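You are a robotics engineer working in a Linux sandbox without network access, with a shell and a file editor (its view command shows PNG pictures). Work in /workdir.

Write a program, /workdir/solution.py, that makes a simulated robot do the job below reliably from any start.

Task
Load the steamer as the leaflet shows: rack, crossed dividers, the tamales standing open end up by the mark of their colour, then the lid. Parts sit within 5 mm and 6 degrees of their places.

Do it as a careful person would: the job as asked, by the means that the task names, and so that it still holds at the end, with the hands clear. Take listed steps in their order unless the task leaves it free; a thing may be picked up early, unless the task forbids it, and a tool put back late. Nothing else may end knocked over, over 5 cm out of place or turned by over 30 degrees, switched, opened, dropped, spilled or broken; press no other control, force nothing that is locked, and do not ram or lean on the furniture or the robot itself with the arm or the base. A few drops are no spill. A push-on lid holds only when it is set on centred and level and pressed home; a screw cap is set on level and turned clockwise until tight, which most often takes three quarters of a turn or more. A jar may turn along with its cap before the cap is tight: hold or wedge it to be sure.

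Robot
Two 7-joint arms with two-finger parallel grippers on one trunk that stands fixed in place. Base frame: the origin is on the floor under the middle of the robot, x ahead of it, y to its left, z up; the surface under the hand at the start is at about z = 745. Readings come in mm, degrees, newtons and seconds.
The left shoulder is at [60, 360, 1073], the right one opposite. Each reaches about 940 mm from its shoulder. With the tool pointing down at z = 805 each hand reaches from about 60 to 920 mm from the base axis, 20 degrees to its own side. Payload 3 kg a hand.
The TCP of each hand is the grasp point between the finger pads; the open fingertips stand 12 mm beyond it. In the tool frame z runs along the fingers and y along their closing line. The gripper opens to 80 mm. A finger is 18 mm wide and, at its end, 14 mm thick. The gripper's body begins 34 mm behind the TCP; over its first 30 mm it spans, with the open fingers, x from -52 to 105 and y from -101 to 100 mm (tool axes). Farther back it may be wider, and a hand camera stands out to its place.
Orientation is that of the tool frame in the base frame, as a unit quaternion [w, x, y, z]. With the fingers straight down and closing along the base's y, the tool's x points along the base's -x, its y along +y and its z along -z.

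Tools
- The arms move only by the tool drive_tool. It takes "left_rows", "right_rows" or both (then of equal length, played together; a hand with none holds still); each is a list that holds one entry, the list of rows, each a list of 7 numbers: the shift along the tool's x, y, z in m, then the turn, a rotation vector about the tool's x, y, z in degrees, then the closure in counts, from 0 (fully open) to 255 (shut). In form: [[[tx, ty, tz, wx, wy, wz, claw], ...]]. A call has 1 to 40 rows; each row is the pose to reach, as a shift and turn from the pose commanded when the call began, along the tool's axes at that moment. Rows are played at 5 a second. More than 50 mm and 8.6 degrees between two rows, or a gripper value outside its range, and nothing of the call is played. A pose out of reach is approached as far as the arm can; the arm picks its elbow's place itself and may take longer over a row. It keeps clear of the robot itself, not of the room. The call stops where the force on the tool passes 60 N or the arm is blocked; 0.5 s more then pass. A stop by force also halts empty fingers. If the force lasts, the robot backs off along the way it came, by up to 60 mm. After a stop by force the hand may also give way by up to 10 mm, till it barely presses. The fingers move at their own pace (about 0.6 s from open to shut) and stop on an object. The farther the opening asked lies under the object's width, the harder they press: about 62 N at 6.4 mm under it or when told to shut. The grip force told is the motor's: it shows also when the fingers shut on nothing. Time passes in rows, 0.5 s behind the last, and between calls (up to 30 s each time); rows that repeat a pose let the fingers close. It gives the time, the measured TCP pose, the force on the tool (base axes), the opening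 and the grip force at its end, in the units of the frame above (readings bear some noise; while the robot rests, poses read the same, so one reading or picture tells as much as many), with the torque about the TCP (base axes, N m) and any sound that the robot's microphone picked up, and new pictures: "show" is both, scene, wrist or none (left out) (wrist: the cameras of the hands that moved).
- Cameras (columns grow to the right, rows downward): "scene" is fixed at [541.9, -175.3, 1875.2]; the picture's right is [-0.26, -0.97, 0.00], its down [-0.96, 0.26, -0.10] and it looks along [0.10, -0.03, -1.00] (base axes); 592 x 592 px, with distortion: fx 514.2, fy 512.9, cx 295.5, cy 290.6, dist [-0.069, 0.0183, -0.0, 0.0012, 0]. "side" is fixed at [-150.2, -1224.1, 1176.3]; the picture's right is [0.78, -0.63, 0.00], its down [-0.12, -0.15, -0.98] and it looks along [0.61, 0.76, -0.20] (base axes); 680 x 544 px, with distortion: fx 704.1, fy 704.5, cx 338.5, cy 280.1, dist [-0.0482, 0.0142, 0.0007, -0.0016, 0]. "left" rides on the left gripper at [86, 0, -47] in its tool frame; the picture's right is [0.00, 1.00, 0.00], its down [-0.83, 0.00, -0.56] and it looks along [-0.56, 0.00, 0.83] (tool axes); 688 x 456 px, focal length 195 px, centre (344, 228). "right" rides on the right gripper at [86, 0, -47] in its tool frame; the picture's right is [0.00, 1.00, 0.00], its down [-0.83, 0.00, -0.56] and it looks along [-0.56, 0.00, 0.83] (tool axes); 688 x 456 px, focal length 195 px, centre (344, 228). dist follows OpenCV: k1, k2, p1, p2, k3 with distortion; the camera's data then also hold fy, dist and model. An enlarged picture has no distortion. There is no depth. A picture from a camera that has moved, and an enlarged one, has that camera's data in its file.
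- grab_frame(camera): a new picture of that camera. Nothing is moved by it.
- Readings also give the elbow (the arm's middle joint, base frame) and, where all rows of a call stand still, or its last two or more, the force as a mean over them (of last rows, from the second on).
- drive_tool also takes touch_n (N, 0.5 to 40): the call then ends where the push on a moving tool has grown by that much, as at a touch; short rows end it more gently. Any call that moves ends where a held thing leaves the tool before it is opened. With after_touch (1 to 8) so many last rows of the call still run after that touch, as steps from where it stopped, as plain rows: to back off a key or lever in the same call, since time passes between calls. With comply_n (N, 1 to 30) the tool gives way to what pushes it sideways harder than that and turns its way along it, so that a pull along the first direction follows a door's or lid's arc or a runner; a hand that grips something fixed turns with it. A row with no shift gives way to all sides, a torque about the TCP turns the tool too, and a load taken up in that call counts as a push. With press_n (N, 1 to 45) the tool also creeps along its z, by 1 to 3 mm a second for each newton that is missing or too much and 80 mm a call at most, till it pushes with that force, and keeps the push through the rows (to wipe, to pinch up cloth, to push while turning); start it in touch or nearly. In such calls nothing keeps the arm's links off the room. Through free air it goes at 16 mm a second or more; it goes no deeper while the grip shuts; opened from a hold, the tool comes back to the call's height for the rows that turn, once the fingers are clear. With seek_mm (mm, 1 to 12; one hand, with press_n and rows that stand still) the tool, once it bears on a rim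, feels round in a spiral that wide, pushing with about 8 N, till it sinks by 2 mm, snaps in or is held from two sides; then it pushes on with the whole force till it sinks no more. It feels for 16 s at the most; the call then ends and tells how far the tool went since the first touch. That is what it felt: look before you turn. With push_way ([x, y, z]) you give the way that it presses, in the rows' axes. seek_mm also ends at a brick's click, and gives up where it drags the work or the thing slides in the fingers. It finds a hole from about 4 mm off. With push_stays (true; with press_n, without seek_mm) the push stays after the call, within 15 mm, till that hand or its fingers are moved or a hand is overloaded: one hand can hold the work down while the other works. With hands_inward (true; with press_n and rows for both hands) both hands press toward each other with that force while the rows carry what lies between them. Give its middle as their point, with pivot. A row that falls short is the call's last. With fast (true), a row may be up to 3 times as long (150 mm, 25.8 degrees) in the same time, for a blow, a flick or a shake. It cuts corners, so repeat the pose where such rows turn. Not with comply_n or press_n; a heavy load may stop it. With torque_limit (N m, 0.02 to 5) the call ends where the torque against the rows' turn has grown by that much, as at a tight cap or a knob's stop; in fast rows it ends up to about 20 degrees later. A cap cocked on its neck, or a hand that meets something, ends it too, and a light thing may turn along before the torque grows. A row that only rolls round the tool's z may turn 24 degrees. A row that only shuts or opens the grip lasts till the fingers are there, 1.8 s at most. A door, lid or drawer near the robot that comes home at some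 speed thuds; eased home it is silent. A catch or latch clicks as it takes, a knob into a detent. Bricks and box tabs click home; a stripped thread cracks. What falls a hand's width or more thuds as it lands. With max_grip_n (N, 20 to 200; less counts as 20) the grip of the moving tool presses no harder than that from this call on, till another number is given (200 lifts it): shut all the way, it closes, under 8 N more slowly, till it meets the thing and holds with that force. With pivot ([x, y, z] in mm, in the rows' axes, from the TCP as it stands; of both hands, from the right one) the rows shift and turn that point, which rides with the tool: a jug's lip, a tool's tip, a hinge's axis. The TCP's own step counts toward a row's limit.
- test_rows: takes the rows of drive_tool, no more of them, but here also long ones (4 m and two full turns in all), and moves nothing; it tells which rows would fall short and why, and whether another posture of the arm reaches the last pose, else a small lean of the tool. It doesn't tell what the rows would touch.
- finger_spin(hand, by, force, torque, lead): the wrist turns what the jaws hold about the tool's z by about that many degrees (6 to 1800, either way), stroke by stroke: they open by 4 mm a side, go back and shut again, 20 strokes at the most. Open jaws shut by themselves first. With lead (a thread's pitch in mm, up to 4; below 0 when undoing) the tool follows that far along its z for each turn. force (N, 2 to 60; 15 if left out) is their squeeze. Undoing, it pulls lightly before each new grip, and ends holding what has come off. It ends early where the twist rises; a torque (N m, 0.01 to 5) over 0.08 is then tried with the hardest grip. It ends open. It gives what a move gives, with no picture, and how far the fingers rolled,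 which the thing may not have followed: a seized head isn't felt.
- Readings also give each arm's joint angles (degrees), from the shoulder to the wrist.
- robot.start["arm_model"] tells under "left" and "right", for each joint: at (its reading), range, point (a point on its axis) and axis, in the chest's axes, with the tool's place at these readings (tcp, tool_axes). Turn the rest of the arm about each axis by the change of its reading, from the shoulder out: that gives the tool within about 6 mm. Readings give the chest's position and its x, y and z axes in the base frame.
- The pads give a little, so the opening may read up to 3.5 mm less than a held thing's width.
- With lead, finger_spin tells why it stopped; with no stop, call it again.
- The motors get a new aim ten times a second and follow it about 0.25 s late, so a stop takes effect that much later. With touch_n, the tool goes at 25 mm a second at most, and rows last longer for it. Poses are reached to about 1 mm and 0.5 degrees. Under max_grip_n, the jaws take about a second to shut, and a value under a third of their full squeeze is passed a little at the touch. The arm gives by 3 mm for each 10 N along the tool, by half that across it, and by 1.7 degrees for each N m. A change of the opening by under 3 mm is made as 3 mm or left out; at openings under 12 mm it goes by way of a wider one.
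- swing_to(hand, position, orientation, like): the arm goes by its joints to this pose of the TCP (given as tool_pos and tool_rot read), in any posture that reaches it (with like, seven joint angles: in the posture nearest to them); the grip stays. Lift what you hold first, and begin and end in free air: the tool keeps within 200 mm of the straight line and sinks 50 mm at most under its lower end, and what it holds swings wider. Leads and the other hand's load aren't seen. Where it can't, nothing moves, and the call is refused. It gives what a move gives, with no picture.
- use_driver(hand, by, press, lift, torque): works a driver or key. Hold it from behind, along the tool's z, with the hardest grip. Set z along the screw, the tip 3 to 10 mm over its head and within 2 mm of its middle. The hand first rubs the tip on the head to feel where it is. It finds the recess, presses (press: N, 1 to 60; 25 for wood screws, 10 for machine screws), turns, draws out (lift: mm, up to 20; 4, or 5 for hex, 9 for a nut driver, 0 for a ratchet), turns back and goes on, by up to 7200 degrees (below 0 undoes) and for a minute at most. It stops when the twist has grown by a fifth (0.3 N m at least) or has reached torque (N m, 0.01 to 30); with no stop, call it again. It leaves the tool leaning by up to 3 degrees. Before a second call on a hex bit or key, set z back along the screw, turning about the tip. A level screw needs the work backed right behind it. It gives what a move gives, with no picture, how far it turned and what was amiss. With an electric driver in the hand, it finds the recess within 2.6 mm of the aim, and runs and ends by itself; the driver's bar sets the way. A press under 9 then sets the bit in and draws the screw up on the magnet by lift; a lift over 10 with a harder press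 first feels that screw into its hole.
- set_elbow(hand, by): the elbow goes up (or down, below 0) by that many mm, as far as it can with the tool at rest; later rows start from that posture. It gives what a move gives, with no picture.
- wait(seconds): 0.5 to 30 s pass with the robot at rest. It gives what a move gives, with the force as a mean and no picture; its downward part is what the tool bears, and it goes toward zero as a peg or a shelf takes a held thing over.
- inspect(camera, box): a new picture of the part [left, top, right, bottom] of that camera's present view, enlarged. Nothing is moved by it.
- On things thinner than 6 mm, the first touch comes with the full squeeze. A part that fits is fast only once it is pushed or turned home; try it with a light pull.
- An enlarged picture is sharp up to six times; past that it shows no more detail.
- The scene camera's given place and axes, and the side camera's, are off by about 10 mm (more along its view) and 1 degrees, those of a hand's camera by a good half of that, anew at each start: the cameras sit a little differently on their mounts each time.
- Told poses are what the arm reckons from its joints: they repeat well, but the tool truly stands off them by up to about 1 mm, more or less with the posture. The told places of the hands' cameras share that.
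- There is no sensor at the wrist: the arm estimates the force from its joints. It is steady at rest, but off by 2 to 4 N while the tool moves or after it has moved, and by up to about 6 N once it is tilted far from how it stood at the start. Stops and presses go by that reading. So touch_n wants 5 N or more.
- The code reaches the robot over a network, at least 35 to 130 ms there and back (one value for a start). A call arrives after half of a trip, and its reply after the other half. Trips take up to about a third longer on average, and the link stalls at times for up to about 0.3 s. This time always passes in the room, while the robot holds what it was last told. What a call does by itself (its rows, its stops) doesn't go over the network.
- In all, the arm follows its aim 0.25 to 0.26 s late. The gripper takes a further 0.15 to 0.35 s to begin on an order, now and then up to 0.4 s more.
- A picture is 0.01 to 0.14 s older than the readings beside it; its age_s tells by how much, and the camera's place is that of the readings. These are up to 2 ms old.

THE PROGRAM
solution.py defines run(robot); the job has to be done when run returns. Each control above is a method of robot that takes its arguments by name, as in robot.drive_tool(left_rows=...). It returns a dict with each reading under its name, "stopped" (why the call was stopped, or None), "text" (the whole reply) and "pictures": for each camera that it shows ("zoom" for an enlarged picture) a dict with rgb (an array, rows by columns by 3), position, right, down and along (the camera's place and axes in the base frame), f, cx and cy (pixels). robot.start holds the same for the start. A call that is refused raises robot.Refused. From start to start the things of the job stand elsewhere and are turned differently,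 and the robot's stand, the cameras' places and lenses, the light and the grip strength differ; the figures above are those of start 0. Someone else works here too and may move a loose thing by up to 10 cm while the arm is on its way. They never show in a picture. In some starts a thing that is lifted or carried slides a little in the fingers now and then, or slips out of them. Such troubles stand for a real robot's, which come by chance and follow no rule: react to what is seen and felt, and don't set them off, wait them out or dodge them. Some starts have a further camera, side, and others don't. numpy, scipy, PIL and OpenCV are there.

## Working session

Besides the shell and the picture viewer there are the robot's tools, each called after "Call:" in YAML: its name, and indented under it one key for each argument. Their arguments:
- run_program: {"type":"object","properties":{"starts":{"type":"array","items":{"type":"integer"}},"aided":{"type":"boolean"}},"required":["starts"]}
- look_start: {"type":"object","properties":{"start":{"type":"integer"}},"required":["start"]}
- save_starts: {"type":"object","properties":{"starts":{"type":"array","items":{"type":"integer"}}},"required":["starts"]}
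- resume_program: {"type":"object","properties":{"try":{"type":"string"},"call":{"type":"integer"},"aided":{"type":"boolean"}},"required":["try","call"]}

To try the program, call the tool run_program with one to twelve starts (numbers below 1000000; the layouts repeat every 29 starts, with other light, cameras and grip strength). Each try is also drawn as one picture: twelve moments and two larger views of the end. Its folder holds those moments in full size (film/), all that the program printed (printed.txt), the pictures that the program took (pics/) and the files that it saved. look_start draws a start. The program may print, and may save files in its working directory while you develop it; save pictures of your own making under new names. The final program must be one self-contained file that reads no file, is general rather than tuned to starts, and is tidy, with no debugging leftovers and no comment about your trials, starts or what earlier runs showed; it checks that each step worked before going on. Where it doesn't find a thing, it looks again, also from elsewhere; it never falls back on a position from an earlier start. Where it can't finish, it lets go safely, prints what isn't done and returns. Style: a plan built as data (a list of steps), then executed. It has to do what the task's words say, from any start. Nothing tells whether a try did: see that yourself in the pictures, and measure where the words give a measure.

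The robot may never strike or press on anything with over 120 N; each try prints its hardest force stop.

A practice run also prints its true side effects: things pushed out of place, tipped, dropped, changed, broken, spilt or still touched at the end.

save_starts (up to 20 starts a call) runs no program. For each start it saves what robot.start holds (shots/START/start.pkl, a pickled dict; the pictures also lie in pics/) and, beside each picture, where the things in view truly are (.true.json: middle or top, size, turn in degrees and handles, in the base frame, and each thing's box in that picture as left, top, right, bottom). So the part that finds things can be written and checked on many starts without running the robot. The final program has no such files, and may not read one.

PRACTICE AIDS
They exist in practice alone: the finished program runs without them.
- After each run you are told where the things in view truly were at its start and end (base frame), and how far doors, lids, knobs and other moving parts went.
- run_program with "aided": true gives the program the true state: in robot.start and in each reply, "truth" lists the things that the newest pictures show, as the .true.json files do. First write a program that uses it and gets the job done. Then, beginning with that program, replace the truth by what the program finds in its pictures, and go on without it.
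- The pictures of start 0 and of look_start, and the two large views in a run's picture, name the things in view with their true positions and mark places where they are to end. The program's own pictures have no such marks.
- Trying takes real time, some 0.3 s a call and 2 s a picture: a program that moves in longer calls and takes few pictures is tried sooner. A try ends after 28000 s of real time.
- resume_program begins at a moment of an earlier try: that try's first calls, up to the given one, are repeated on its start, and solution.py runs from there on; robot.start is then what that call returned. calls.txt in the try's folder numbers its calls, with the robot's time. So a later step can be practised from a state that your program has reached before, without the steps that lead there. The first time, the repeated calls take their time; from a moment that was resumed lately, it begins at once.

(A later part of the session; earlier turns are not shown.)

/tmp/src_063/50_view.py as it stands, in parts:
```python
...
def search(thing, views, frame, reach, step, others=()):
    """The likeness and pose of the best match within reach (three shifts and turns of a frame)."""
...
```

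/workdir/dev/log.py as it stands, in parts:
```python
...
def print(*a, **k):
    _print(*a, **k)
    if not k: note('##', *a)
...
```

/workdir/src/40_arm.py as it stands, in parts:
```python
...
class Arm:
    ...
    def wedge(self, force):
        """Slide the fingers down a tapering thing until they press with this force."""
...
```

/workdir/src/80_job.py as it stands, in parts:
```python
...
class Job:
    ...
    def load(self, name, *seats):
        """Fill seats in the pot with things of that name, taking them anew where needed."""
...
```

```bash
cd /workdir && cat src/50_view.py src/60_eyes.py
```

```text
# ---------------------------------------------------------------------------
# Pictures, and how the things' edges are fitted to them
# ---------------------------------------------------------------------------

FINEST_SHADE = np.float32(1 / 2048)


class View:
    """A picture in shades, with the pose of its camera and the hands that may hide things."""

    def __init__(self, camera, picture, hands=()):
        self.camera, self.hands = camera, hands
        self.told = shift(*picture["position"])
        axes = np.transpose([picture["right"], picture["down"], picture["along"]])
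        self.told[:3, :3] = Rotation.from_matrix(axes).as_matrix()
        self.focal = np.array([picture["f"], picture.get("fy", picture["f"])])
        self.centre = np.array([picture["cx"], picture["cy"]]) - 0.5
        self.shades = shades_of(np.asarray(picture["rgb"], np.float32))
        self.size = np.array(self.shades.shape[1::-1])
        self.blurred = {}

    @property
    def pose(self):
        return self.told @ self.camera.pose

    @pose.setter
    def pose(self, pose):
        self.told = pose @ inv(self.camera.pose)

    def project(self, points, pose=None):
        own = apply(inv(self.pose if pose is None else pose), points)
        return own[..., :2] / np.maximum(own[..., 2:], 5) * self.focal + self.centre

    def sample(self, image, pixels):
        """The image's values at the pixels, interpolated; zero outside it."""
        count = pixels[..., 0].size
        rows = np.resize(pixels.astype(np.float32), (count // 1024 + 1, 1024, 2))
        values = cv2.remap(image, rows, None, cv2.INTER_LINEAR)
        return values.reshape(-1, 3)[:count].reshape(*pixels.shape[:-1], 3)

    def visible_edges(self, thing, others=()):
        """The thing's edges that lie in the picture and that nothing hides."""
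        eye = place_of(self.pose)
        edges = thing.edges(apply(inv(thing.pose), eye) / thing.scale)
        points = apply(thing.pose, thing.scale * edges[:, 0])
        shown = np.all(abs(self.project(points) - self.size / 2) < self.size / 2 - 3, axis=1)
        ways, lengths = unit(eye - points), norm(eye - points, axis=1) - 30
        for other in [*others, *self.hands]:
            toward = other.middle(other.pose) - points
            close = np.flatnonzero(shown & (norm(np.cross(toward, ways), axis=1) < other.extent))
            if len(close) and other is not thing:
                depths = dot(toward, ways)[close, None] + np.arange(-other.extent, other.extent, 3)
                rays = points[close, None] + ways[close, None] * np.clip(depths, 4, lengths[close, None])[..., None]
                shown[close] = other.distance(rays.reshape(-1, 3)).reshape(len(close), -1).min(axis=1) > 0.5
        return edges[shown]

    def trace(self, edges, poses, scale):
        """Where edges lie in the picture at each pose, and their inward directions there."""
        own = inv(self.pose) @ poses
        points, along, inward = (edges[:, part] @ own[..., :3, :3].swapaxes(-1, -2) for part in range(3))
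        points = scale * points + own[..., None, :3, 3]
        flat = points[..., :2] / np.maximum(points[..., 2:], 5)
        along, inward = (way[..., :2] - flat * way[..., 2:] for way in (along, inward))
        normals = unit(along)[..., ::-1] * [1, -1]
        return flat * self.focal + self.centre, normals * np.sign(dot(normals, inward))[..., None]

    def steps(self, pixels, normals, shades, blur):
        """How strong, and how clear (-1 to 1), the expected steps in shade are at the pixels."""
        blur = 2 ** (max(round(2 * np.log2(blur)), 0) / 2)
        every = max(int(blur / 1.4), 1)  # a blurred picture needs fewer pixels
        if blur not in self.blurred:
            smooth = cv2.GaussianBlur(self.shades, (0, 0), blur)
            slopes = np.gradient(smooth * np.float32(2.5 * blur), axis=(1, 0))
            self.blurred[blur] = [np.int16(image[::every, ::every] / FINEST_SHADE) for image in (smooth, *slopes)]
        (smooth, *slopes), pixels = self.blurred[blur], pixels / every
        right, down = (FINEST_SHADE * self.sample(slope, pixels) for slope in slopes)
        normals = normals.astype(np.float32)
        across = right * normals[..., :1] + down * normals[..., 1:]
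        along = right * normals[..., 1:] - down * normals[..., :1]
        size, stray = np.sqrt(dot(across, across)), np.sqrt(dot(along, along))
        strength = np.where(shades.any(axis=-1), dot(across, shades), size - stray)
        clear = strength / (size + stray + 0.15)
        spot = ~normals.reshape(-1, len(shades), 2).any(axis=(0, 2))
        if spot.any():
            seen = FINEST_SHADE * self.sample(smooth, pixels[..., spot, :])
            off = (seen - self.camera.cast - shades[spot]) * (0, 2.5, 2)
            clear[..., spot] = np.maximum(1 - dot(off, off), 0) - 0.3
        return strength, clear

    def pixels_per_mm(self, thing):
        depths = apply(inv(self.pose), thing.hull())[:, 2]
        return self.focal[0] / max(np.percentile(depths, 30), 60)


class Camera:
    def __init__(self, robot, name, arms):
        self.robot, self.name, self.arms = robot, name, arms
        self.pose = np.eye(4)  # where it truly is, seen from where it is said to be
        self.cast = np.zeros(3)  # the shade in which it shows grey things
        self.whole = View(self, robot.start["pictures"][name])
        self.mount = inv(self.carrier()) @ self.whole.told

    def carrier(self):
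        return self.arms[self.name].pose if self.name in self.arms else np.eye(4)

    def look_at(self, points):
        """A picture, enlarged as far as it still holds the points."""
        size = self.whole.size
        pixels = np.clip(self.whole.project(points, self.carrier() @ self.mount @ self.pose), 0, size)
        half = np.clip(np.max(np.ptp(pixels, axis=0) / size), 1 / 6, 0.98) * size / 2
        middle = np.clip((pixels.min(axis=0) + pixels.max(axis=0)) / 2, half, size - half)
        corners = np.r_[middle - half, middle + half].astype(int).tolist()
        picture = self.robot.inspect(camera=self.name, box=corners)["pictures"]["zoom"]
        return View(self, picture, [Hand(arm.pose, arm.width) for arm in self.arms.values()])

    def look(self, *things, margin=15):
        return self.look_at(np.concatenate([thing.hull(margin) for thing in things]))

    def shade_at(self, points, views):
        """The usual shade of these points in those of the views that are its own."""
        shades = np.concatenate([view.sample(view.shades, view.project(points))
                                 for view in views if view.camera is self])
        return np.median(shades[shades[:, 0] > 0], axis=0)


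def nudges(offsets):
    """The poses for rows of three shifts and three turns."""
    poses = np.tile(np.eye(4), (len(offsets), 1, 1))
    poses[:, :3, :3] = Rotation.from_rotvec(offsets[:, 3:], degrees=True).as_matrix()
    poses[:, :3, 3] = offsets[:, :3]
    return poses


def likeness(thing, sights, poses, blur):
    """How clearly the thing's edges show at each pose, -1 to 1, with a blur in mm."""
    total = np.zeros(len(poses))
    for _, view, edges in sights:
        if isinstance(thing, Tamal):  # its edges were drawn for the side that faces the camera
            eye = view.pose[:, 3]
            spins = heading((inv(poses) @ eye).T) - heading(inv(thing.pose) @ eye)
            poses = poses @ nudges(np.outer(spins, (0, 0, 0, 0, 0, 1)))
        for begin in range(0, len(poses), 1000) if len(edges) else ():
            traced = view.trace(edges, poses[begin:begin + 1000], thing.scale)
            _, clear = view.steps(*traced, edges[:, 3], max(blur, thing.roughness) * view.pixels_per_mm(thing))
            total[begin:begin + 1000] += clear.sum(axis=1)
    return total / (sum(len(edges) for _, _, edges in sights) + 5)


def partial_likeness(thing, sights, poses, blur):
    """The likeness in the better ones of the pictures, since the others may not show the thing."""
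    scores = np.sort([likeness(thing, [sight], poses, blur) for sight in sights], axis=0)
    return scores[len(sights) * 2 // 5:].mean(axis=0)


def search(thing, views, frame, reach, step, others=()):
    """The likeness and pose of the best match within reach (three shifts and turns of a frame)."""
    sights = [(thing, view, view.visible_edges(thing, others)) for view in views]
    steps = step * np.repeat([1, np.degrees(1.5 / thing.extent)], 3)
    offsets = steps * grid(*(np.arange(-count, count + 1) for count in np.round(reach / steps)))
    around = grid(*((-1, 0, 1) if free else (0,) for free in reach))
    for finer in (1, 2, 4):
        poses = frame @ nudges(offsets) @ inv(frame) @ thing.pose
        scores = likeness(thing, sights, poses, 0.6 * step / finer) - thing.clashes(poses, others)
        best = np.argsort(0.015 * norm(offsets / np.maximum(reach, 1), axis=1) - scores)[:12]
        offsets = (offsets[best, None] + around * steps / finer / 2).reshape(-1, 6)
    return scores[best[0]], poses[best[0]]


def climb(thing, sights, poses, step):
    """Shift and tilt each of the poses for as long as that makes it likelier; the likeliest first."""
    middle = shift(z=thing.scale * thing.height / 2)
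    ways = np.eye(6)[:5] * np.repeat([1, np.degrees(1.5 / thing.extent)], 3)
    for size in (step, step, step / 2, step / 2):
        scores = partial_likeness(thing, sights, poses, 0.6 * size)
        for nudge in middle @ nudges(size * np.r_[ways, -ways]) @ inv(middle):
            tried = partial_likeness(thing, sights, poses @ nudge, 0.6 * size)
            poses = np.where((tried > scores)[:, None, None], poses @ nudge, poses)
            scores = np.maximum(scores, tried)
    return poses[np.argsort(-scores)]


def snap(thing, view, edges, within):
    """The pixels at which edges truly show, near where they should; their normals and weights."""
    pixels, normals = view.trace(edges, thing.pose, thing.scale)
    within = max(max(within, 2.5 * thing.roughness) * view.pixels_per_mm(thing), 2)
    offsets = np.linspace(-within, within, 21)
    strength, clear = view.steps(pixels + offsets[:, None, None] * normals, normals, edges[:, 3], within / 4)
    before, here, after = strength[:-2], strength[1:-1], strength[2:]
    peaks = (here > before) & (here >= after)
    merit = peaks * np.maximum(clear[1:-1] - 0.25, 0) * (1 - 0.5 * (offsets[1:-1, None] / within) ** 2)
    best = np.argmax(merit * np.sqrt(abs(here)), axis=0), np.arange(len(edges))
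    crest = np.maximum(strength - 0.7 * here[best], 0) * (abs(np.arange(-1, 20)[:, None] - best[0]) < 7)
    found = offsets @ crest / np.maximum(crest.sum(axis=0), 1e-9)
    return pixels + found[:, None] * normals, normals * merit[best][:, None] / (within / 8)


class Freedom:
    """How far the pose of a thing, camera or view may be off: three shifts and turns of a frame."""

    def __init__(self, owner, spread, frame=None):
        self.owner, self.spread, self.expected = owner, spread, owner.pose
        self.frame = owner.pose if frame is None else frame

    def offset(self):
        nudge = inv(self.frame) @ self.owner.pose @ inv(self.expected) @ self.frame
        return np.r_[place_of(nudge), turn_of(nudge)]

    def move(self, nudge):
        self.owner.pose = self.frame @ nudge @ inv(self.frame) @ self.expected


def fit(sights, freedoms, scaled=(), passes=(3.0, 1.5, 1.0)):
    """Adjust poses, and the common scale of some things, until edges lie where they show."""
    scale = scaled[0].scale if scaled else 1
    spreads = np.r_[np.ravel([freedom.spread for freedom in freedoms]), 0.03 * bool(scaled)]
    loose = spreads > 0
    values = np.r_[np.ravel([freedom.offset() for freedom in freedoms]), 0][loose] / spreads[loose]

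    def misses(values, found):
        offsets = spreads.copy()
        offsets[loose] *= values
        for freedom, nudge in zip(freedoms, nudges(offsets[:-1].reshape(-1, 6))):
            freedom.move(nudge)
        for thing in scaled:
            thing.scale = scale + offsets[-1]
        off = np.concatenate([dot(view.project(apply(thing.pose, thing.scale * edges[:, 0])) - pixels, weights)
                              for (thing, view, edges), (pixels, weights) in zip(sights, found)])
        return np.r_[np.sign(off) * np.sqrt(np.log1p(off ** 2)) / 2, values]

    for within in passes if sights else ():
        found = [snap(*sight, within) for sight in sights]
        values += least_squares(lambda step: misses(values + step, found), 0 * values, max_nfev=20, ftol=1e-4).x
        misses(values, found)


# ---------------------------------------------------------------------------
# Finding and measuring the things
# ---------------------------------------------------------------------------

class Eyes:
    def __init__(self, robot, arms):
        self.arms = arms
        self.cameras = {name: Camera(robot, name, arms) for name in ("scene", *arms)}
        self.bench = self.overview = None
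        self.pads = []  # sights of the finger pads, which tie the hands' cameras to the hands

    def sights(self, things, views):
        found = [(thing, view, view.visible_edges(thing, self.bench.things))
                 for thing in things for view in views]
        return [sight for sight in found if len(sight[2])]

    def look(self, arm, *things, margin=20):
        return [self.cameras[arm.side].look(*things, margin=margin)]

    def look_across(self, *things, margin=20):
        """Pictures by the hands that are parked."""
        return [self.cameras[side].look(*things, margin=margin)
                for side, arm in self.arms.items() if arm.parked]

    def look_down(self):
        halves = [grid((-280, 110), ys, (0, 100)) for ys in ((-20, 460), (-460, 20))]
        return [self.cameras["scene"].look_at(apply(self.bench.pose, half)) for half in halves]

    def look_into_pot(self):
        """A picture from above, shifted so that it shows the pot just where the hands saw it."""
        pot = self.bench.pot
        view = self.cameras["scene"].look(pot)
        known = self.locate(pot, [view]).expected
        fit(self.sights([pot], [view]), [Freedom(pot, (3, 3, 0, 0, 0, 1))])
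        view.pose, pot.pose = known @ inv(pot.pose) @ view.pose, known
        return view

    # -- The table, the board and the cameras' true poses

    def find_table(self):
        """Find the table roughly, from above, anywhere within the arms' reach."""
        self.overview = self.cameras["scene"].look_at(grid((480, 1020), (-800, 550), [WORK_HEIGHT]))
        table = Table("table", 1.0, shift(800, -100, WORK_HEIGHT + 10))
        score, table.pose = search(table, [self.overview], table.pose, (160, 330, 0, 0, 0, 14), 10)
        if score < table.least_likeness:
            raise Setback("the table does not show")
        self.bench, self.pads = Bench(table, 1.05), []

    def place_table(self, views):
        """Find the table in a hand's pictures, and let the camera overhead agree with them."""
        table = self.bench.table
        _, table.pose = search(table, views, table.pose, (60, 60, 18, 0, 0, 3), 6)
        self.fit_table(views)
        self.align(self.overview, table, (60, 60, 30, 0, 0, 3), 6)
        self.bench.pose = table.pose

    def boards(self, views):
        """Unlike scales and poses that the board may have, well within the table; the likeliest first."""
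        table, found = self.bench.table, []
        for scale in np.arange(0.93, 1.13, 0.015):
            board = Bench(table, scale)
            score, pose = search(board, views, table.pose, (16, 24, 16, 0, 0, 1), 4)
            corners = apply(inv(table.pose) @ pose, scale * grid(*board.board[:2], [-100]))
            found.append((score * (box(*table.top)(corners).max() < -12), scale, pose))
        while found:
            _, scale, pose = max(found, key=first)
            yield scale, pose
            found = [other for other in found if abs(other[1] - scale) > 0.02]

    def find_board(self, views):
        """Find the board, which gives the scale of all things: the pot has to bear that out."""
        bench = self.bench
        self.calibrate([bench.table], views, (10, 6, 3), scaled=False)
        known = {camera: camera.pose for camera in self.cameras.values()}
        for bench.scale, bench.pose in self.boards(views):
            self.calibrate([bench], views, (8, 5, 3))
            with suppress(Setback):
                self.add([Pot("pot", bench.scale), Rack("rack", bench.scale), Lid("lid", bench.scale)], views)
                self.calibrate([bench, *bench.things], views, (4, 2, 1.2))
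                if likeness(bench.pot, self.sights([bench.pot], views), bench.pot.pose[None], 0)[0] > 0.48:
                    return self.fit_table(views)
            bench.things = []
            for camera, pose in known.items():
                camera.pose = pose
        raise Setback("the board with pot, rack and lid does not show")

    def fit_table(self, views):
        table = self.bench.table
        fit(self.sights([table], views), [Freedom(table, (8, 8, 5, 0, 0, 1))], passes=(10, 6))

    def align(self, view, thing, reach, step):
        """Shift a camera so that it shows the thing where that is known to be."""
        score, pose = search(thing, [view], thing.pose, reach, step)
        if score < thing.least_likeness:
            raise Setback("the %s does not show" % thing.name)
        view.camera.pose = inv(view.told) @ thing.pose @ inv(pose) @ view.pose

    def find_pads(self, arm):
        view, = self.look(arm, Hand(arm.pose, arm.width), margin=14)
        hand = min(view.hands, key=lambda one: gap(one.pose, arm.pose))
        self.align(view, hand, (22, 22, 22, 0, 0, 0), 2)
        self.pads.append((hand, view, hand.edges(None)))

    def calibrate(self, things, views, passes, scaled=True):
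        """Fit the cameras, the things and their common scale to all pictures at once."""
        freedoms = [Freedom(camera, (6, 6, 12, 0.7, 0.7, 0.7)) for camera in self.cameras.values()]
        freedoms += [Freedom(thing, (5, 5, 5, 0, 0, 2)) for thing in things]
        fit(self.pads + self.sights(things, views), freedoms, things if scaled else (), passes)

    def balance(self, views):
        """Take each camera's colour cast from the pot's bare rim."""
        pot = self.bench.pot
        rim = apply(pot.pose, pot.scale * ring(84.5, 151, range(0, 360, 5)))
        for camera in self.cameras.values():
            camera.cast = camera.shade_at(rim, views) - (0, 0.02, 0.09)

    def learn_fillings(self, views):
        """Take the shade of each filling from the tamal that has the least light, as in the pot."""
        camera = self.cameras["scene"]
        for colour in Pot.marks:
            tamales = self.bench.named(colour + " tamal")
            shades = [camera.shade_at(apply(one.pose, one.scale * ring(3, 94, range(0, 360, 45))), views)
                      for one in tamales if not one.fallen]
            for tamal in tamales if shades else ():
                tamal.filling = min(shades, key=first) - camera.cast

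    def find_all(self, views):
        bench = self.bench
        self.find_board(views)
        self.balance(views)
        self.add([Divider(name, bench.scale) for name in bench.slots], views)
        self.add([Tamal(colour, bench.scale) for colour in 3 * list(Pot.marks)], views)
        self.learn_fillings(views)

    def add(self, things, views):
        for thing in things:
            if not self.find(thing, views):
                raise Setback("the %s does not show" % thing.name)
            self.bench.things.append(thing)

    def find_again(self, views):
        """Bring the poses of all loose things up to date, first of those that have not strayed."""
        held, strays = [arm.held for arm in self.arms.values()], []
        for thing in self.bench.things:
            if not thing.seated and thing not in held and not self.still_there(thing, views):
                strays.append(thing)
        for thing in strays:
            known = thing.pose, thing.in_pot
            if not (self.still_there(thing, views) or self.find_in_pot(thing) or self.find(thing, views)):
                thing.pose, thing.in_pot = known
                raise Setback("the %s does not show" % thing.name)

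    def still_there(self, thing, views):
        """Measure a thing if it shows near its expected pose; tell whether it does."""
        expected, enough = thing.pose, thing.sure_likeness
        if thing.in_pot is not None:
            views, enough = [self.look_into_pot(), *views], thing.likeness_in_pot
        if self.match(thing, views, thing.play()) < enough:
            thing.pose = expected
            return False
        self.measure(thing, views)
        return True

    # -- Things that may be anywhere

    def find(self, thing, views):
        """Look for a thing all over the table; tell whether it shows."""
        bench, thing.in_pot = self.bench, None
        if isinstance(thing, Divider):
            stand = bench.at(0, bench.slots[thing.name])
            guesses = [stand @ shift(along) for along in (0, -14, 14, -28, 28)]
        else:
            guesses = self.guesses(thing, views, [shift()], 4, 4)
        if isinstance(thing, Pot):
            guesses = [guess @ turn(z=yaw) for guess in guesses[:1] for yaw in range(0, 360, 12)]
        score = self.best_of(thing, views, guesses)
        if isinstance(thing, Tamal) and score < thing.sure_likeness:
            leans = [shift(z=15 * np.sin(np.radians(lean))) @ turn(z=yaw) @ turn(y=lean)
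                     for yaw, lean in grid(range(0, 360, 20), (20, 38, 55, 72, 90))]
            upright = score, thing.pose
            self.best_of(thing, views, self.guesses(thing, views, leans, 11, 8))
            score = self.match(thing, views, thing.play())
            if score < 1.2 * upright[0]:  # of so many leans, some match by chance
                score, thing.pose = upright
        if score >= thing.least_likeness:
            self.measure(thing, views)
        return score >= thing.least_likeness

    def find_in_pot(self, thing):
        """Look for a tamal that stands anywhere in the pot; tell whether it shows."""
        if not isinstance(thing, Tamal):
            return False
        pot, views = self.bench.pot, [self.look_into_pot()]
        thing.in_pot = shift(z=pot.scale * Pot.shelf)
        thing.pose = pot.pose @ thing.in_pot
        score = self.match(thing, views, (68, 68, 0, 0, 0, 0))
        self.bench.note(thing)
        return score > thing.likeness_in_pot and pot.is_under(thing.pose)

    def guesses(self, thing, views, turns, step, count):
        """The likeliest poses of a thing that rests somewhere, turned in one of these ways."""
        bench = self.bench
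        places = bench.ground(apply(bench.pose, grid(range(-275, 110, step), range(-440, 440, step), [0])))
        poses = nudges(np.c_[places, 0 * places]) @ np.array(turns)[:, None]
        poses = np.concatenate([some[~thing.clashes(some, bench.things)] for some in poses])
        thing.pose = shift(*places.mean(axis=0))
        for every in (7, 1):  # sift by a few edges first
            sights = [(thing, view, thing.edges(place_of(view.pose) - place_of(thing.pose))[index % every::every])
                      for index, view in enumerate(views)]
            scores = partial_likeness(thing, sights, poses, 1.3 + 0.3 * step)
            poses = poses[np.argsort(-scores)[:len(poses) // 12]]
        if len(turns) > 1:
            poses = climb(thing, sights, poses, step / 2)
            poses = poses[~thing.clashes(poses, bench.things)]
        guesses = []
        while len(poses) and len(guesses) < count:
            guesses.append(poses[0])
            middles = thing.middle(poses)
            poses = poses[(gap(poses, poses[0]) > 20) | (norm(middles - middles[0], axis=1) > 20)]
        return guesses

    def best_of(self, thing, views, guesses):
        found = []
        for thing.pose in guesses:
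            score, thing.pose = search(thing, self.near(thing, views), thing.frame, thing.play(), 4, self.bench.things)
            found.append((score if self.has_its_colour(thing, views) else 0, thing.pose))
        score, thing.pose = max(found, key=first)
        return score and self.match(thing, views, thing.play())

    def has_its_colour(self, thing, views):
        """Whether no tamal of another colour fits better at the thing's pose."""
        if not isinstance(thing, Tamal):
            return True
        own = thing.colour
        scores = {thing.colour: likeness(thing, self.sights([thing], views), thing.pose[None], 1)[0]
                  for thing.colour in Pot.marks}
        thing.colour = own
        return scores[own] == max(scores.values())

    # -- Things whose poses are roughly known

    def near(self, thing, views):
        return [view for view in views if view.pixels_per_mm(thing) > 0.45]

    def match(self, thing, views, reach, frame=None):
        """Move a thing to where it matches the pictures best, within reach; tell its likeness."""
        frame = thing.frame if frame is None else frame
        found = [(*search(thing, self.near(thing, views), frame, reach, 2.5, self.bench.things), thing.stretch)
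                 for thing.stretch in thing.stretches]
        score, thing.pose, thing.stretch = max(found, key=first)
        return score

    def locate(self, thing, views, reach=None, frame=None):
        """Make sure that a thing shows near its expected pose; tell how far that may be off."""
        reach = thing.play() if reach is None else reach
        freedom = Freedom(thing, np.divide(reach, 4) + (0.5, 0.5, 0.5, 0.2, 0.2, 0.2),
                          thing.frame if frame is None else frame)
        if self.match(thing, views, reach, frame) < thing.least_likeness:
            thing.pose = freedom.expected
            raise Setback("the %s is not where it should be" % thing.name)
        return freedom

    def measure(self, thing, views, reach=None, frame=None):
        freedom = self.locate(thing, views, reach, frame)
        fit(self.sights([thing], views), [freedom])
        self.bench.note(thing)

    def confirm(self, thing, views):
        """Measure a thing in a series of pictures, making sure that the last still shows it."""
        self.measure(thing, views)
        if likeness(thing, self.sights([thing], views[-1:]), thing.pose[None], 0.6)[0] < 0.7 * thing.least_likeness:
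            raise Setback("the %s has moved" % thing.name)

    def measure_held(self, arm, *around):
        """See how the held thing sits in the fingers, and where the things round it are."""
        thing = arm.held
        own, across = self.look(arm, thing, *around), self.look_across(thing, *around)
        try:
            freedoms = [self.locate(thing, own + across, thing.slip, arm.pose)]
        except Setback:  # it may have swung round between the pads
            freedoms = [self.locate(thing, own + across, np.multiply(thing.slip, (2, 0, 2, 0, 5, 0)), arm.pose)]
        freedoms += [self.locate(other, own + across) for other in around]
        freedoms += [Freedom(view, (1.5, 1.5, 0, 0, 0, 0.1)) for view in across]
        fit(self.sights([thing, *around], own + across), freedoms)
        arm.grasp = arm.grasp._replace(hold=inv(thing.pose) @ arm.pose)
        self.bench.note(thing)
```

```bash
cd /workdir && cat dev/log.py dev/lg.sh; ls runs | tail -20; grep -n "slipped" runs/065_start276/log.txt | head
```

```text
# ---- development logging ----
import pickle, sys, time
LOG = open('log.txt', 'w')
np.set_printoptions(precision=1, suppress=True, linewidth=220)
def note(*a):
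    print(*a, file=LOG, flush=True)
class Spy:
    def __init__(s, robot):
        s.robot = robot; s.start = dict(robot.start); s.start['pictures'] = {c: robot.start['pictures'].get(c) or robot.grab_frame(camera=c)['pictures'][c] for c in ('scene', 'left', 'right')}; s.Refused = robot.Refused; s.n = 0; s.job = None; s.focus = None; s.truth = []; s.tn = 0
    def __getattr__(s, name):
        def call(**kw):
            r = getattr(s.robot, name)(**kw); s.n += 1; s.last = r
            f = sys._getframe(1); st = []
            while f: st.append(f.f_code.co_name); f = f.f_back
            st = [x for x in st[:st.index('_run') if '_run' in st else None] if x not in ('open_to', 'drive', 'try_go', 'go', 'do', 'load', 'look_at', 'look', 'whole', 'run', '<module>', '_app', '_run_code', '_run_module_as_main')][:3]
            if name in ('inspect', 'grab_frame'):
                s.truth = (r.get('truth') or []) + (s.truth if s.tn == s.n - 1 else []); s.tn = s.n
                p = dict(r['pictures']['zoom' if name == 'inspect' else kw['camera']]); rgb = p.pop('rgb'); j = s.job
                p.update(cam=kw['camera'], truth=r.get('truth'), stack=st, png=cv2.imencode('.png', rgb)[1])
                if j:
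                    p['arms'] = {k: (a.pose, a.width, a.held and j.bench.things.index(a.held), a.grasp and a.grasp.hold) for k, a in j.arms.items()}
                    p['corr'] = {k: (c.pose, c.cast) for k, c in j.eyes.cameras.items()}
                    if j.bench: p['bench'] = (j.bench.pose, j.bench.scale, [(t.name, t.pose, t.in_pot, t.stretch) for t in j.bench.things]); p['focus'] = getattr(s, 'focus', None)
                pickle.dump(p, open('p%04d.pkl' % s.n, 'wb')); note(s.n, name, kw['camera'], *st)
            else:
                side = kw.get('hand') or ('left' if 'left_rows' in kw else 'right')
                extra = [l[:110] for l in r['text'].split('\n') if l.strip() and not l.startswith(('left_', 'right_', 'chest', 'time_s', 'truth')) and 'joints allow' not in l and 'stops so' not in l]
                note(s.n, r['time_s'], side[0], *st, np.array(r[side + '_tool_pos']), 'F', np.array(r[side + '_wrist_force']), 'w', r[side + '_gripper_width'], r[side + '_finger_force'], 'q', np.round(r[side + '_joint angles']).astype(int), *extra)
                if r['stopped'] and 'pinch' not in st or any('ound' in e or 'thud' in e for e in extra): print('  !', s.n, side, *st, np.array(r[side + '_wrist_force']), [e[:50] for e in extra][:2])
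            return r
        return call
_job_init = Job.__init__
def _init(self, robot):
    _job_init(self, robot); robot.job = self
Job.__init__ = _init
_approach = Job.approach
def _app(self, arm, thing, *a):
    SPY.focus = self.bench.things.index(thing); note('== approach', thing.name, arm.side, 'lean', round(180 - lean_of(a[0])))
    return _approach(self, arm, thing, *a)
Job.approach = _app
def terr(t):
    b = SPY.job.bench; c = [x for x in SPY.truth if x['name'].endswith(t.name)]
    if not c: return t.name + ' ?'
    m = t.middle(t.pose); x = min(c, key=lambda x: norm(x['centre'] - m)); s = '%s err %s lean %.1f/%d' % (t.name, m - x['centre'], lean_of(t.pose), x['tilt'])
    if isinstance(t, (Pot, Divider)): s += ' yaw %.1f' % ((heading(t.pose[:3, 0]) - x['yaw'] + 45) % 90 - 45)
    if t is not b.pot and b.pot.is_under(t.pose): s += ' inpot %s' % apply(inv(b.pot.pose), m)
    return s
def _wrap(cls, name, after):
    f = getattr(cls, name)
    def _app(*a, **k):
        t0 = time.process_time(); r = f(*a, **k); after(r, time.process_time() - t0, *a); return r
    setattr(cls, name, _app)
_wrap(Eyes, 'match', lambda r, dt, e, t, v, *a: note('   match', t.name, '%.2f' % r, len(v), '%.1fs' % dt))
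_wrap(Eyes, 'measure', lambda r, dt, e, t, *a: e.bench.things and note('   measure', terr(t)))
_wrap(Eyes, 'measure_held', lambda r, dt, e, arm, *a: note('   held', apply(inv(arm.pose), arm.held.middle(arm.held.pose)), *[terr(t) for t in (arm.held, *a)]))
_print = print
def print(*a, **k):
    _print(*a, **k)
    if not k: note('##', *a)
_run = run
def run(robot):
    global SPY
    SPY = Spy(robot)
    try: _run(SPY)
    except Exception as e:
        import traceback; note(traceback.format_exc()); print('CRASH', repr(e), [(f.name, f.lineno) for f in traceback.extract_tb(e.__traceback__)[-3:]])
#!/bin/bash
# lg.sh run : compact vision log
awk '/inspect/{n=$1} /^   match/{m=m" "$(NF-2)} /^   (measure|held)/{sub(/^ +/,"");print n,m,$0;m=""} /^(==|##)/{print m,$0;m=""} / (pinch|grip) /{x=$0;sub(/.* w /,"",x);sub(/ q .*/,"",x);print $1,$2,"close",x}' /workdir/runs/$1/log.txt | sed -E 's/ +/ /g;s/\[ /[/g;s/ \]/]/g;s/ tamal//;s/ divider//;s/measure /m /;s/ err//g;s/ lean / /g'
060_start45
060_start47
061_start233
062_start233
063_start231
063_start242
063_start248
063_start250
064_start261
064_start263
064_start264
064_start267
064_start269
064_start285
065_start272
065_start273
065_start274
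065_start275
065_start276
065_start292
317:## stand each green tamal by its mark: the green tamal has slipped out
566:## stand each green tamal by its mark: the green tamal has slipped out
1078:## stand each pink tamal by its mark: the pink tamal has slipped out
1159:## stand each pink tamal by its mark: the pink tamal has slipped out
1462:## stand each yellow tamal by its mark: the yellow tamal has slipped out
```

```bash
cd /workdir && for n in 317 566 1078; do sed -n "$((n-22)),${n}p" runs/065_start276/log.txt | sed -E 's/ q \[.*//; s/ +/ /g' | cut -c1-130; echo; done
```

```text
181 282.1 r settle approach take [ 654.7 -354.9 874.3] F [ 0.4 -0.4 1. ] w 40.5 0.1
182 283.1 r close_on take [ 654.6 -355. 878.4] F [-1. -0.9 1.1] w 40.5 0.0
183 284.0 r pinch close_on take [ 654.7 -355. 878.5] F [-1. -0.9 1.1] w 28.6 0.0
184 285.3 r pinch close_on take [ 654.7 -355.1 878.4] F [-1. -0.8 1.1] w 25.6 0.4
185 286.5 r pinch close_on take [ 654.7 -355.1 878.5] F [-1. -0.9 1.1] w 32.8 0.1
186 287.7 r pinch close_on take [ 654.7 -355.1 878.5] F [-1. -0.9 1.1] w 28.8 0.1
187 288.5 r pinch close_on take [ 654.7 -355.1 878.5] F [-1. -0.9 1.1] w 28.8 0.2
188 289.3 r pinch close_on take [ 654.7 -355.1 878.4] F [-1. -0.9 1.1] w 28.8 0.0
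189 290.6 r pinch close_on take [ 654.7 -355.1 878.4] F [-1. -0.8 1.1] w 25.6 0.2
190 291.8 r pinch close_on take [ 654.7 -355.1 878.4] F [-1. -0.9 1.1] w 31.7 0.0
191 292.9 r pinch close_on take [ 654.7 -355.1 878.5] F [-1. -0.9 1.1] w 27.7 0.1
192 294.2 r pinch close_on take [ 654.7 -355.1 878.4] F [-1. -0.9 1.1] w 25.0 1.0
193 295.0 r wedge close_on take [ 654.6 -354.9 877.6] F [-0.7 -0.7 1.2] w 25.2 2.9
194 295.8 r wedge close_on take [ 654.8 -355. 876.8] F [-0.6 -0.7 2.6] w 25.4 3.9
195 296.6 r wedge close_on take [ 654.4 -354.9 875.8] F [-1.4 -0.1 3.4] w 25.4 4.0
196 297.4 r wedge close_on take [ 654.7 -355.1 874.6] F [-0.7 -0.5 3.9] w 25.6 4.6
197 298.2 r wedge close_on take [ 655. -355.1 874.1] F [-0.6 -0.8 2.8] w 25.2 2.4
198 299.0 r wedge close_on take [ 654.7 -355. 873.1] F [-1.3 -1.3 5.1] w 25.6 4.3
199 299.8 r wedge close_on take [ 654.8 -355. 872. ] F [-0.4 -0.8 4.1] w 25.4 4.6
200 300.7 r wedge close_on take [ 654.4 -354.8 869.5] F [0.1 0.1 0.5] w 26.7 9.1
201 302.5 r take [ 654.4 -354.5 904.4] F [-0.6 0.1 0.8] w 28.8 0.1
202 303.6 r holds take [ 654.3 -354.6 904.4] F [-0.7 0.1 1. ] w 28.8 0.0
## stand each green tamal by its mark: the green tamal has slipped out

318 485.0 r settle approach take [ 653.5 -353.2 874.4] F [ 1.2 -0.8 0.8] w 40.9 0.0
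319 486.0 r close_on take [ 653.6 -353.3 878.5] F [-1.4 -1.4 2.1] w 40.9 0.1
320 487.0 r pinch close_on take [ 653.6 -353.2 878.6] F [-1.3 -1.4 2.1] w 29.0 0.0
321 488.3 r pinch close_on take [ 653.6 -353.3 878.6] F [-1.3 -1.5 2.1] w 26.0 0.1
322 489.4 r pinch close_on take [ 653.6 -353.2 878.6] F [-1.3 -1.5 2.2] w 33.0 0.1
323 490.6 r pinch close_on take [ 653.6 -353.2 878.7] F [-1.3 -1.4 2.1] w 27.9 0.0
324 491.9 r pinch close_on take [ 653.6 -353.2 878.7] F [-1.3 -1.4 2.2] w 25.2 0.3
325 493.1 r pinch close_on take [ 653.6 -353.2 878.6] F [-1.3 -1.4 2.1] w 32.1 0.0
326 494.3 r pinch close_on take [ 653.6 -353.2 878.6] F [-1.3 -1.4 2.1] w 28.1 0.1
327 495.6 r pinch close_on take [ 653.6 -353.3 878.7] F [-1.3 -1.5 2.1] w 25.2 0.4
328 496.6 r pinch close_on take [ 653.6 -353.2 878.6] F [-1.3 -1.4 2.1] w 31.1 0.2
329 497.6 r pinch close_on take [ 653.6 -353.2 878.6] F [-1.3 -1.3 2.1] w 27.1 0.1
330 498.9 r pinch close_on take [ 653.6 -353.2 878.6] F [-1.3 -1.3 2.2] w 24.4 0.7
331 500.1 r pinch close_on take [ 653.6 -353.2 878.6] F [-1.3 -1.4 2.1] w 31.5 0.0
332 501.0 r pinch close_on take [ 653.6 -353.3 878.7] F [-1.2 -1.5 2.1] w 26.5 0.4
333 502.3 r pinch close_on take [ 653.6 -353.3 878.6] F [-1.4 -1.2 2.1] w 23.7 1.5
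334 503.1 r wedge close_on take [ 653.7 -353.3 878.6] F [-1.3 -1.7 4.7] w 23.7 1.8
335 504.1 r wedge close_on take [ 653.4 -353.3 877.3] F [-0.7 -2.3 2.8] w 24.4 4.9
336 504.9 r wedge close_on take [ 653.6 -353.2 876.8] F [-1.2 -2.8 5.7] w 23.9 3.2
337 505.6 r wedge close_on take [ 653.9 -353.5 874.8] F [ 0. -2.1 2.7] w 25.0 7.5
338 507.9 r take [ 654. -354. 909.5] F [ 0.8 -1.8 -1.1] w 27.3 0.0
339 509.0 r holds take [ 653.9 -353.9 909.4] F [ 0.7 -1.8 -1.1] w 27.3 0.0
## stand each green tamal by its mark: the green tamal has slipped out

 match pink tamal 0.35 2 0.1s
 measure pink tamal err [-0.8 0.4 2.3] lean 0.0/0
679 975.7 r approach take [ 723.3 -357.6 874.2] F [1.7 0.1 0. ] w 40.7 0.2
680 inspect right approach take
 match pink tamal 0.35 3 0.2s
 measure pink tamal err [-0.6 0.1 2.5] lean 0.0/0
681 976.8 r settle approach take [ 723.3 -357.6 874.4] F [ 0.7 0.9 -0.1] w 40.7 0.1
682 977.6 r settle approach take [ 722.9 -358.6 875.7] F [ 1.4 0.4 -1.3] w 40.7 0.1
683 978.6 r close_on take [ 723. -358.6 879.6] F [ 1.8 1.4 -0.4] w 40.7 0.0
684 979.8 r pinch close_on take [ 723. -358.5 879.6] F [ 1.7 1. -0.6] w 28.8 0.0
685 981.0 r pinch close_on take [ 723. -358.5 879.6] F [ 1.8 1. -0.6] w 25.6 0.3
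686 982.0 r pinch close_on take [ 723. -358.4 879.6] F [ 1.7 1. -0.6] w 32.8 0.0
687 983.2 r pinch close_on take [ 723. -358.4 879.6] F [ 1.7 1. -0.6] w 27.7 0.0
688 984.5 r pinch close_on take [ 723. -358.4 879.6] F [ 1.7 1. -0.5] w 24.8 1.0
689 985.3 r wedge close_on take [ 723.1 -358.3 879.3] F [1.6 1.4 1.5] w 25.0 1.1
690 986.1 r wedge close_on take [ 723. -358.1 878. ] F [2.3 1.7 1.5] w 25.2 2.6
691 986.9 r wedge close_on take [ 722.6 -358.2 877.5] F [ 1.3 1.3 -0.2] w 25.2 2.5
692 987.7 r wedge close_on take [ 722.8 -358.2 875.7] F [1.2 0.6 2. ] w 25.6 4.7
693 988.5 r wedge close_on take [ 722.7 -358.3 874.7] F [0.8 1.7 0.9] w 25.6 4.0
694 989.4 r wedge close_on take [ 722.9 -358.2 873.2] F [1.2 1.1 0.8] w 26.2 6.7
695 991.2 r take [ 722.9 -358.5 908.2] F [-0.7 -0.5 1.7] w 28.3 0.1
696 992.3 r holds take [ 723. -358.5 908.2] F [-0.7 -0.6 1.7] w 28.3 0.1
## stand each pink tamal by its mark: the pink tamal has slipped out
```

```bash
cd /workdir && cat > dev/wedge_stats.py <<'EOF'
import glob, re, sys, numpy as np
rows=[]
for f in sorted(glob.glob('runs/0[56]*/log.txt')):
    L=[l for l in open(f)]
    i=0
    def parse(l):
        m=re.search(r'\[\s*(\S+)\s+(\S+)\s+(\S+?)\s*\] F \[\s*(\S+)\s+(\S+)\s+(\S+?)\s*\] w (\S+) (\S+)',l)
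        return [float(x) for x in m.groups()] if m else None
    while i<len(L):
        if ' wedge ' in L[i]:
            j=i
            while j<len(L) and ' wedge ' in L[j]: j+=1
            seq=[parse(l) for l in L[i-1:j]]
            after=[]; out='ok'; k=j
            while k<len(L) and len(after)<40:
                if L[k].startswith('##'): out=L[k].strip()[-28:]; break
                if ' release ' in L[k]: break
                p=parse(L[k])
                if p and L[k].split()[2]==L[i].split()[2]: after.append(p)
                k+=1
            if after and all(seq): rows.append((f.split('/')[1],i,np.array(seq),np.array(after),out))
            i=j
        else: i+=1
import pickle; pickle.dump(rows,open('/tmp/wedge.pkl','wb'))
import collections
by=collections.defaultdict(list)
for r in rows: by[r[0][:3]].append(r)
for k,v in by.items():
    last=np.array([r[2][-1,7] for r in v]); hold=np.array([np.median(r[3][:4,7]) for r in v])
    print(k,len(v),'last',np.percentile(last,[0,10,50,90,100]).round(1),'hold',np.percentile(hold,[0,5,10,50,90,100]).round(1),'slips',sum('slipped' in r[4] for r in v))
for r in rows:
    if 'slipped' in r[4]: print(r[0],r[1],r[2][:,7].tolist(),'dw',round(r[2][-1,6]-r[2][0,6],1),'|',[(round(a[6]-r[2][0,6],1),a[7]) for a in r[3][:5].tolist()])
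EOF
python3 dev/wedge_stats.py | sed 's/np.float64//g' | cut -c1-220
```

```text
053 33 last [4.2 4.2 4.5 5.1 5.7] hold [2.2 2.4 2.8 4.1 4.6 5.6] slips 1
055 40 last [4.6 4.7 5.  5.7 6.5] hold [3.4 3.9 4.  4.8 5.6 5.6] slips 0
056 47 last [4.5 4.7 5.  5.7 6.3] hold [3.8 4.1 4.3 4.9 5.3 5.6] slips 0
063 48 last [4.4 4.6 5.  5.6 6.6] hold [3.8 4.4 4.4 4.9 5.7 5.9] slips 0
064 61 last [4.7 4.8 5.4 6.6 8.7] hold [0.  3.4 3.8 4.5 5.2 5.7] slips 1
065 65 last [4.5 4.7 5.1 6.5 9.1] hold [0.  0.1 3.  4.8 5.4 6. ] slips 5
053_start39 733 [1.2, 1.2, 2.2, 1.7, 3.5, 3.1, 4.2] dw 0.8 | [((0.7), 4.1), ((0.7), 3.4), ((-0.3), 0.1)]
064_start285 1108 [1.8, 2.5, 2.3, 3.4, 4.6, 8.7] dw 1.4 | [((3.5), 0.0), ((3.5), 0.1)]
065_start276 306 [1.0, 2.9, 3.9, 4.0, 4.6, 2.4, 4.3, 4.6, 9.1] dw 1.7 | [((3.8), 0.1), ((3.8), 0.0)]
065_start276 559 [1.5, 1.8, 4.9, 3.2, 7.5] dw 1.3 | [((3.6), 0.0), ((3.6), 0.0)]
065_start276 1069 [1.0, 1.1, 2.6, 2.5, 4.7, 4.0, 6.7] dw 1.4 | [((3.5), 0.1), ((3.5), 0.1)]
065_start276 1149 [1.0, 1.5, 1.8, 2.4, 1.3, 2.6, 2.4, 7.8] dw 1.3 | [((3.6), 0.1), ((3.6), 0.1)]
065_start276 1453 [1.5, 2.3, 1.7, 2.4, 5.2, 3.1, 8.0] dw 1.4 | [((3.5), 0.0), ((3.5), 0.0)]
```

```bash
cd /workdir && python3 - <<'EOF'
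import pickle, numpy as np
rows=pickle.load(open('/tmp/wedge.pkl','rb'))
for r in rows:
    if r[0][-3:] in ('276','285') or r[2][:,7].max()>6.5:
        s=r[2]
        print(r[0][-3:],' '.join('%.1f/%.1f'%(s[0,2]-x[2],x[7]) for x in s),'dw %.1f'%(s[-1,6]-s[0,6]),'|',' '.join('%.1f:%.1f'%(a[6]-s[0,6],a[7]) for a in r[3][:3]), r[4][-8:])
# hold force versus the first reading above thresholds
EOF
```

```text
250 0.0/1.9 0.0/1.7 0.2/2.5 0.8/2.5 1.2/3.1 1.8/4.0 2.6/4.3 3.3/6.6 dw 0.7 | 0.7:5.7 0.7:6.0 0.7:5.6 ok
250 0.0/2.0 0.0/2.3 0.4/2.3 1.2/4.4 1.7/4.1 2.7/6.6 dw 0.7 | 0.3:5.3 0.3:4.8 0.3:5.4 ok
261 0.0/2.4 0.1/1.6 1.0/2.7 1.5/3.4 1.9/2.9 3.6/4.0 4.0/4.2 4.8/6.6 dw 0.8 | 0.8:4.8 0.8:4.9 0.8:4.4 ok
261 0.0/1.0 0.3/1.0 1.0/2.4 2.0/2.0 2.9/4.0 3.6/4.1 4.2/3.2 4.7/4.2 6.1/6.9 dw 1.2 | 1.0:4.9 1.0:4.8 1.0:5.0 ok
261 0.0/1.8 0.2/1.1 1.0/3.0 1.8/3.5 2.5/3.9 3.2/4.4 4.7/6.6 dw 1.0 | 0.6:4.4 0.6:4.4 0.6:4.4 ok
285 0.0/1.1 1.3/3.3 2.2/3.5 3.2/3.5 3.1/2.6 4.6/4.0 4.9/3.5 5.6/5.5 dw 0.6 | 0.6:5.0 0.6:4.8 0.6:4.7 ok
285 0.0/1.6 0.1/0.9 0.4/1.5 0.7/1.4 1.6/1.5 2.0/2.9 2.9/2.7 3.3/2.4 3.8/2.8 4.4/4.1 4.9/4.3 5.6/4.7 dw 0.8 | 0.8:4.2 0.8:4.7 0.8:5.2 ok
285 0.0/1.0 0.4/2.4 0.8/2.0 1.6/3.0 2.7/2.4 3.8/2.6 4.6/2.8 5.5/5.2 6.5/4.9 dw 0.8 | 0.5:4.6 0.5:4.0 0.5:3.9 ok
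285 0.0/0.9 0.5/3.0 1.0/3.1 2.1/2.9 3.3/4.2 3.6/2.4 5.7/7.0 dw 0.8 | 0.3:4.2 0.3:4.5 0.3:4.3 ok
285 0.0/1.8 0.1/1.5 0.9/3.1 1.5/2.8 2.2/3.1 3.2/4.2 3.7/4.9 dw 0.3 | 0.3:4.1 0.3:4.5 0.3:4.4 ok
285 0.0/1.0 0.3/1.4 1.9/3.7 4.2/5.8 dw 0.8 | 0.3:2.8 0.3:2.6 0.3:3.3 ok
285 0.0/1.2 0.3/2.0 0.8/1.8 1.7/2.3 2.8/2.8 4.5/6.2 dw 0.8 | 0.3:4.0 0.3:4.0 0.3:3.5 ok
285 0.0/2.2 0.1/3.0 2.2/7.2 dw 0.6 | 0.0:3.5 0.0:2.7 0.0:3.0 ok
285 0.0/2.7 0.1/2.5 0.4/2.3 0.8/3.2 1.2/2.9 2.3/4.9 2.8/4.7 dw 0.3 | 0.3:3.5 0.3:4.4 0.3:3.9 ok
285 0.0/1.0 0.3/2.2 1.1/1.6 1.9/1.7 3.3/3.5 4.6/5.0 4.5/3.5 5.2/5.4 dw 0.8 | 0.6:4.6 0.6:4.4 0.6:4.4 ok
285 0.0/1.8 0.4/2.5 0.8/2.3 1.8/3.4 3.0/4.6 5.4/8.7 dw 1.4 | 3.5:0.0 3.5:0.1 pped out
285 0.0/2.1 0.0/1.7 0.7/2.7 1.2/3.4 2.3/3.7 3.7/4.4 3.6/3.9 5.8/7.3 dw 0.9 | 0.3:4.7 0.3:5.5 0.3:4.9 ok
285 0.0/1.5 0.9/1.8 1.5/2.9 2.3/2.0 3.8/2.7 4.2/2.9 6.6/7.4 dw 1.1 | 0.5:4.3 0.5:4.3 0.5:4.2 ok
273 0.0/3.0 0.0/2.4 0.2/3.0 1.2/4.6 2.1/6.7 dw 0.4 | 0.4:4.1 0.4:4.1 0.4:4.3 ok
276 0.0/1.0 0.8/2.9 1.6/3.9 2.6/4.0 3.8/4.6 4.3/2.4 5.3/4.3 6.4/4.6 8.9/9.1 dw 1.7 | 3.8:0.1 3.8:0.0 pped out
276 0.0/1.8 0.8/3.4 0.8/1.4 2.6/5.5 2.4/2.3 4.2/5.1 4.0/3.4 4.5/4.3 5.3/5.2 dw 0.9 | 0.9:4.6 0.9:4.9 0.9:5.3 ok
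276 0.0/1.5 0.0/1.8 1.3/4.9 1.8/3.2 3.8/7.5 dw 1.3 | 3.6:0.0 3.6:0.0 pped out
276 0.0/1.1 0.3/1.5 1.9/3.8 2.8/4.4 3.9/5.2 dw 0.8 | 0.2:2.0 0.2:2.4 0.2:2.7 ok
276 0.0/0.9 0.4/1.7 0.6/2.4 1.4/2.5 2.2/2.8 3.1/2.3 4.2/3.5 4.9/3.6 6.2/4.3 6.6/4.3 7.0/3.7 8.0/4.3 8.6/4.9 dw 0.8 | 0.8:5.1 0.8:5.5 0.8:4.3 ok
276 0.0/1.3 0.3/2.9 1.1/3.5 2.4/3.4 2.9/2.9 3.3/3.5 5.3/7.3 dw 1.3 | 0.6:4.0 0.6:3.8 0.6:4.9 ok
276 0.0/1.8 0.3/2.1 0.7/2.2 1.6/4.0 2.7/2.9 3.4/4.6 4.1/5.4 dw 0.9 | 0.5:3.7 0.5:3.2 0.5:3.1 ok
276 0.0/1.5 0.3/1.8 0.8/1.2 1.8/2.8 2.6/3.3 3.5/4.0 4.2/2.8 4.7/3.0 5.9/4.2 6.3/4.2 6.9/4.8 dw 0.8 | 0.8:4.5 0.8:4.7 0.8:4.4 ok
276 0.0/0.9 0.3/1.8 1.2/2.0 1.8/2.2 2.9/2.2 4.0/3.5 4.8/2.5 6.1/4.2 6.5/2.5 7.6/3.9 8.1/4.6 9.0/4.4 10.6/6.1 dw 1.2 | 0.8:4.9 0.8:4.3 0.8:4.8 ok
276 0.0/1.0 0.3/1.1 1.6/2.6 2.1/2.5 3.9/4.7 4.9/4.0 6.4/6.7 dw 1.4 | 3.5:0.1 3.5:0.1 pped out
276 0.0/1.0 0.4/1.5 1.8/1.8 3.1/2.4 3.7/1.3 4.7/2.6 5.8/2.4 7.5/7.8 dw 1.3 | 3.6:0.1 3.6:0.1 pped out
276 0.0/1.3 1.0/3.7 1.4/2.3 2.5/3.8 3.9/5.8 dw 0.8 | 0.2:2.5 0.2:2.9 0.2:2.7 ok
276 0.0/1.8 0.0/1.5 0.2/1.2 0.5/1.8 0.9/2.5 1.4/2.1 2.5/3.1 3.0/4.1 3.4/3.5 3.7/3.5 4.5/4.4 4.9/4.8 dw 0.6 | 0.6:4.1 0.6:4.5 0.6:4.1 ok
276 0.0/0.9 0.3/1.1 1.0/1.6 2.0/1.3 2.8/2.1 4.0/2.3 5.1/2.5 6.5/3.2 7.8/4.7 8.1/3.9 8.4/3.3 10.0/5.6 dw 1.0 | 0.8:4.4 0.8:4.0 0.8:4.3 ok
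276 0.0/1.5 0.6/2.3 1.5/1.7 2.5/2.4 3.9/5.2 4.2/3.1 5.9/8.0 dw 1.4 | 3.5:0.0 3.5:0.0 pped out
276 0.0/0.9 0.2/0.3 0.9/0.7 1.8/1.6 2.5/1.4 3.2/1.8 4.0/1.9 5.3/3.9 6.1/3.5 6.9/2.7 8.1/3.1 8.9/4.2 9.8/5.5 dw 0.8 | 0.6:3.8 0.6:4.5 0.6:3.9 ok
276 0.0/1.6 0.5/2.5 2.3/3.9 2.5/2.5 3.3/3.0 3.9/3.2 4.7/3.4 5.5/3.0 6.3/4.9 6.8/5.3 dw 0.6 | 0.6:5.1 0.6:5.2 0.6:4.5 ok
```

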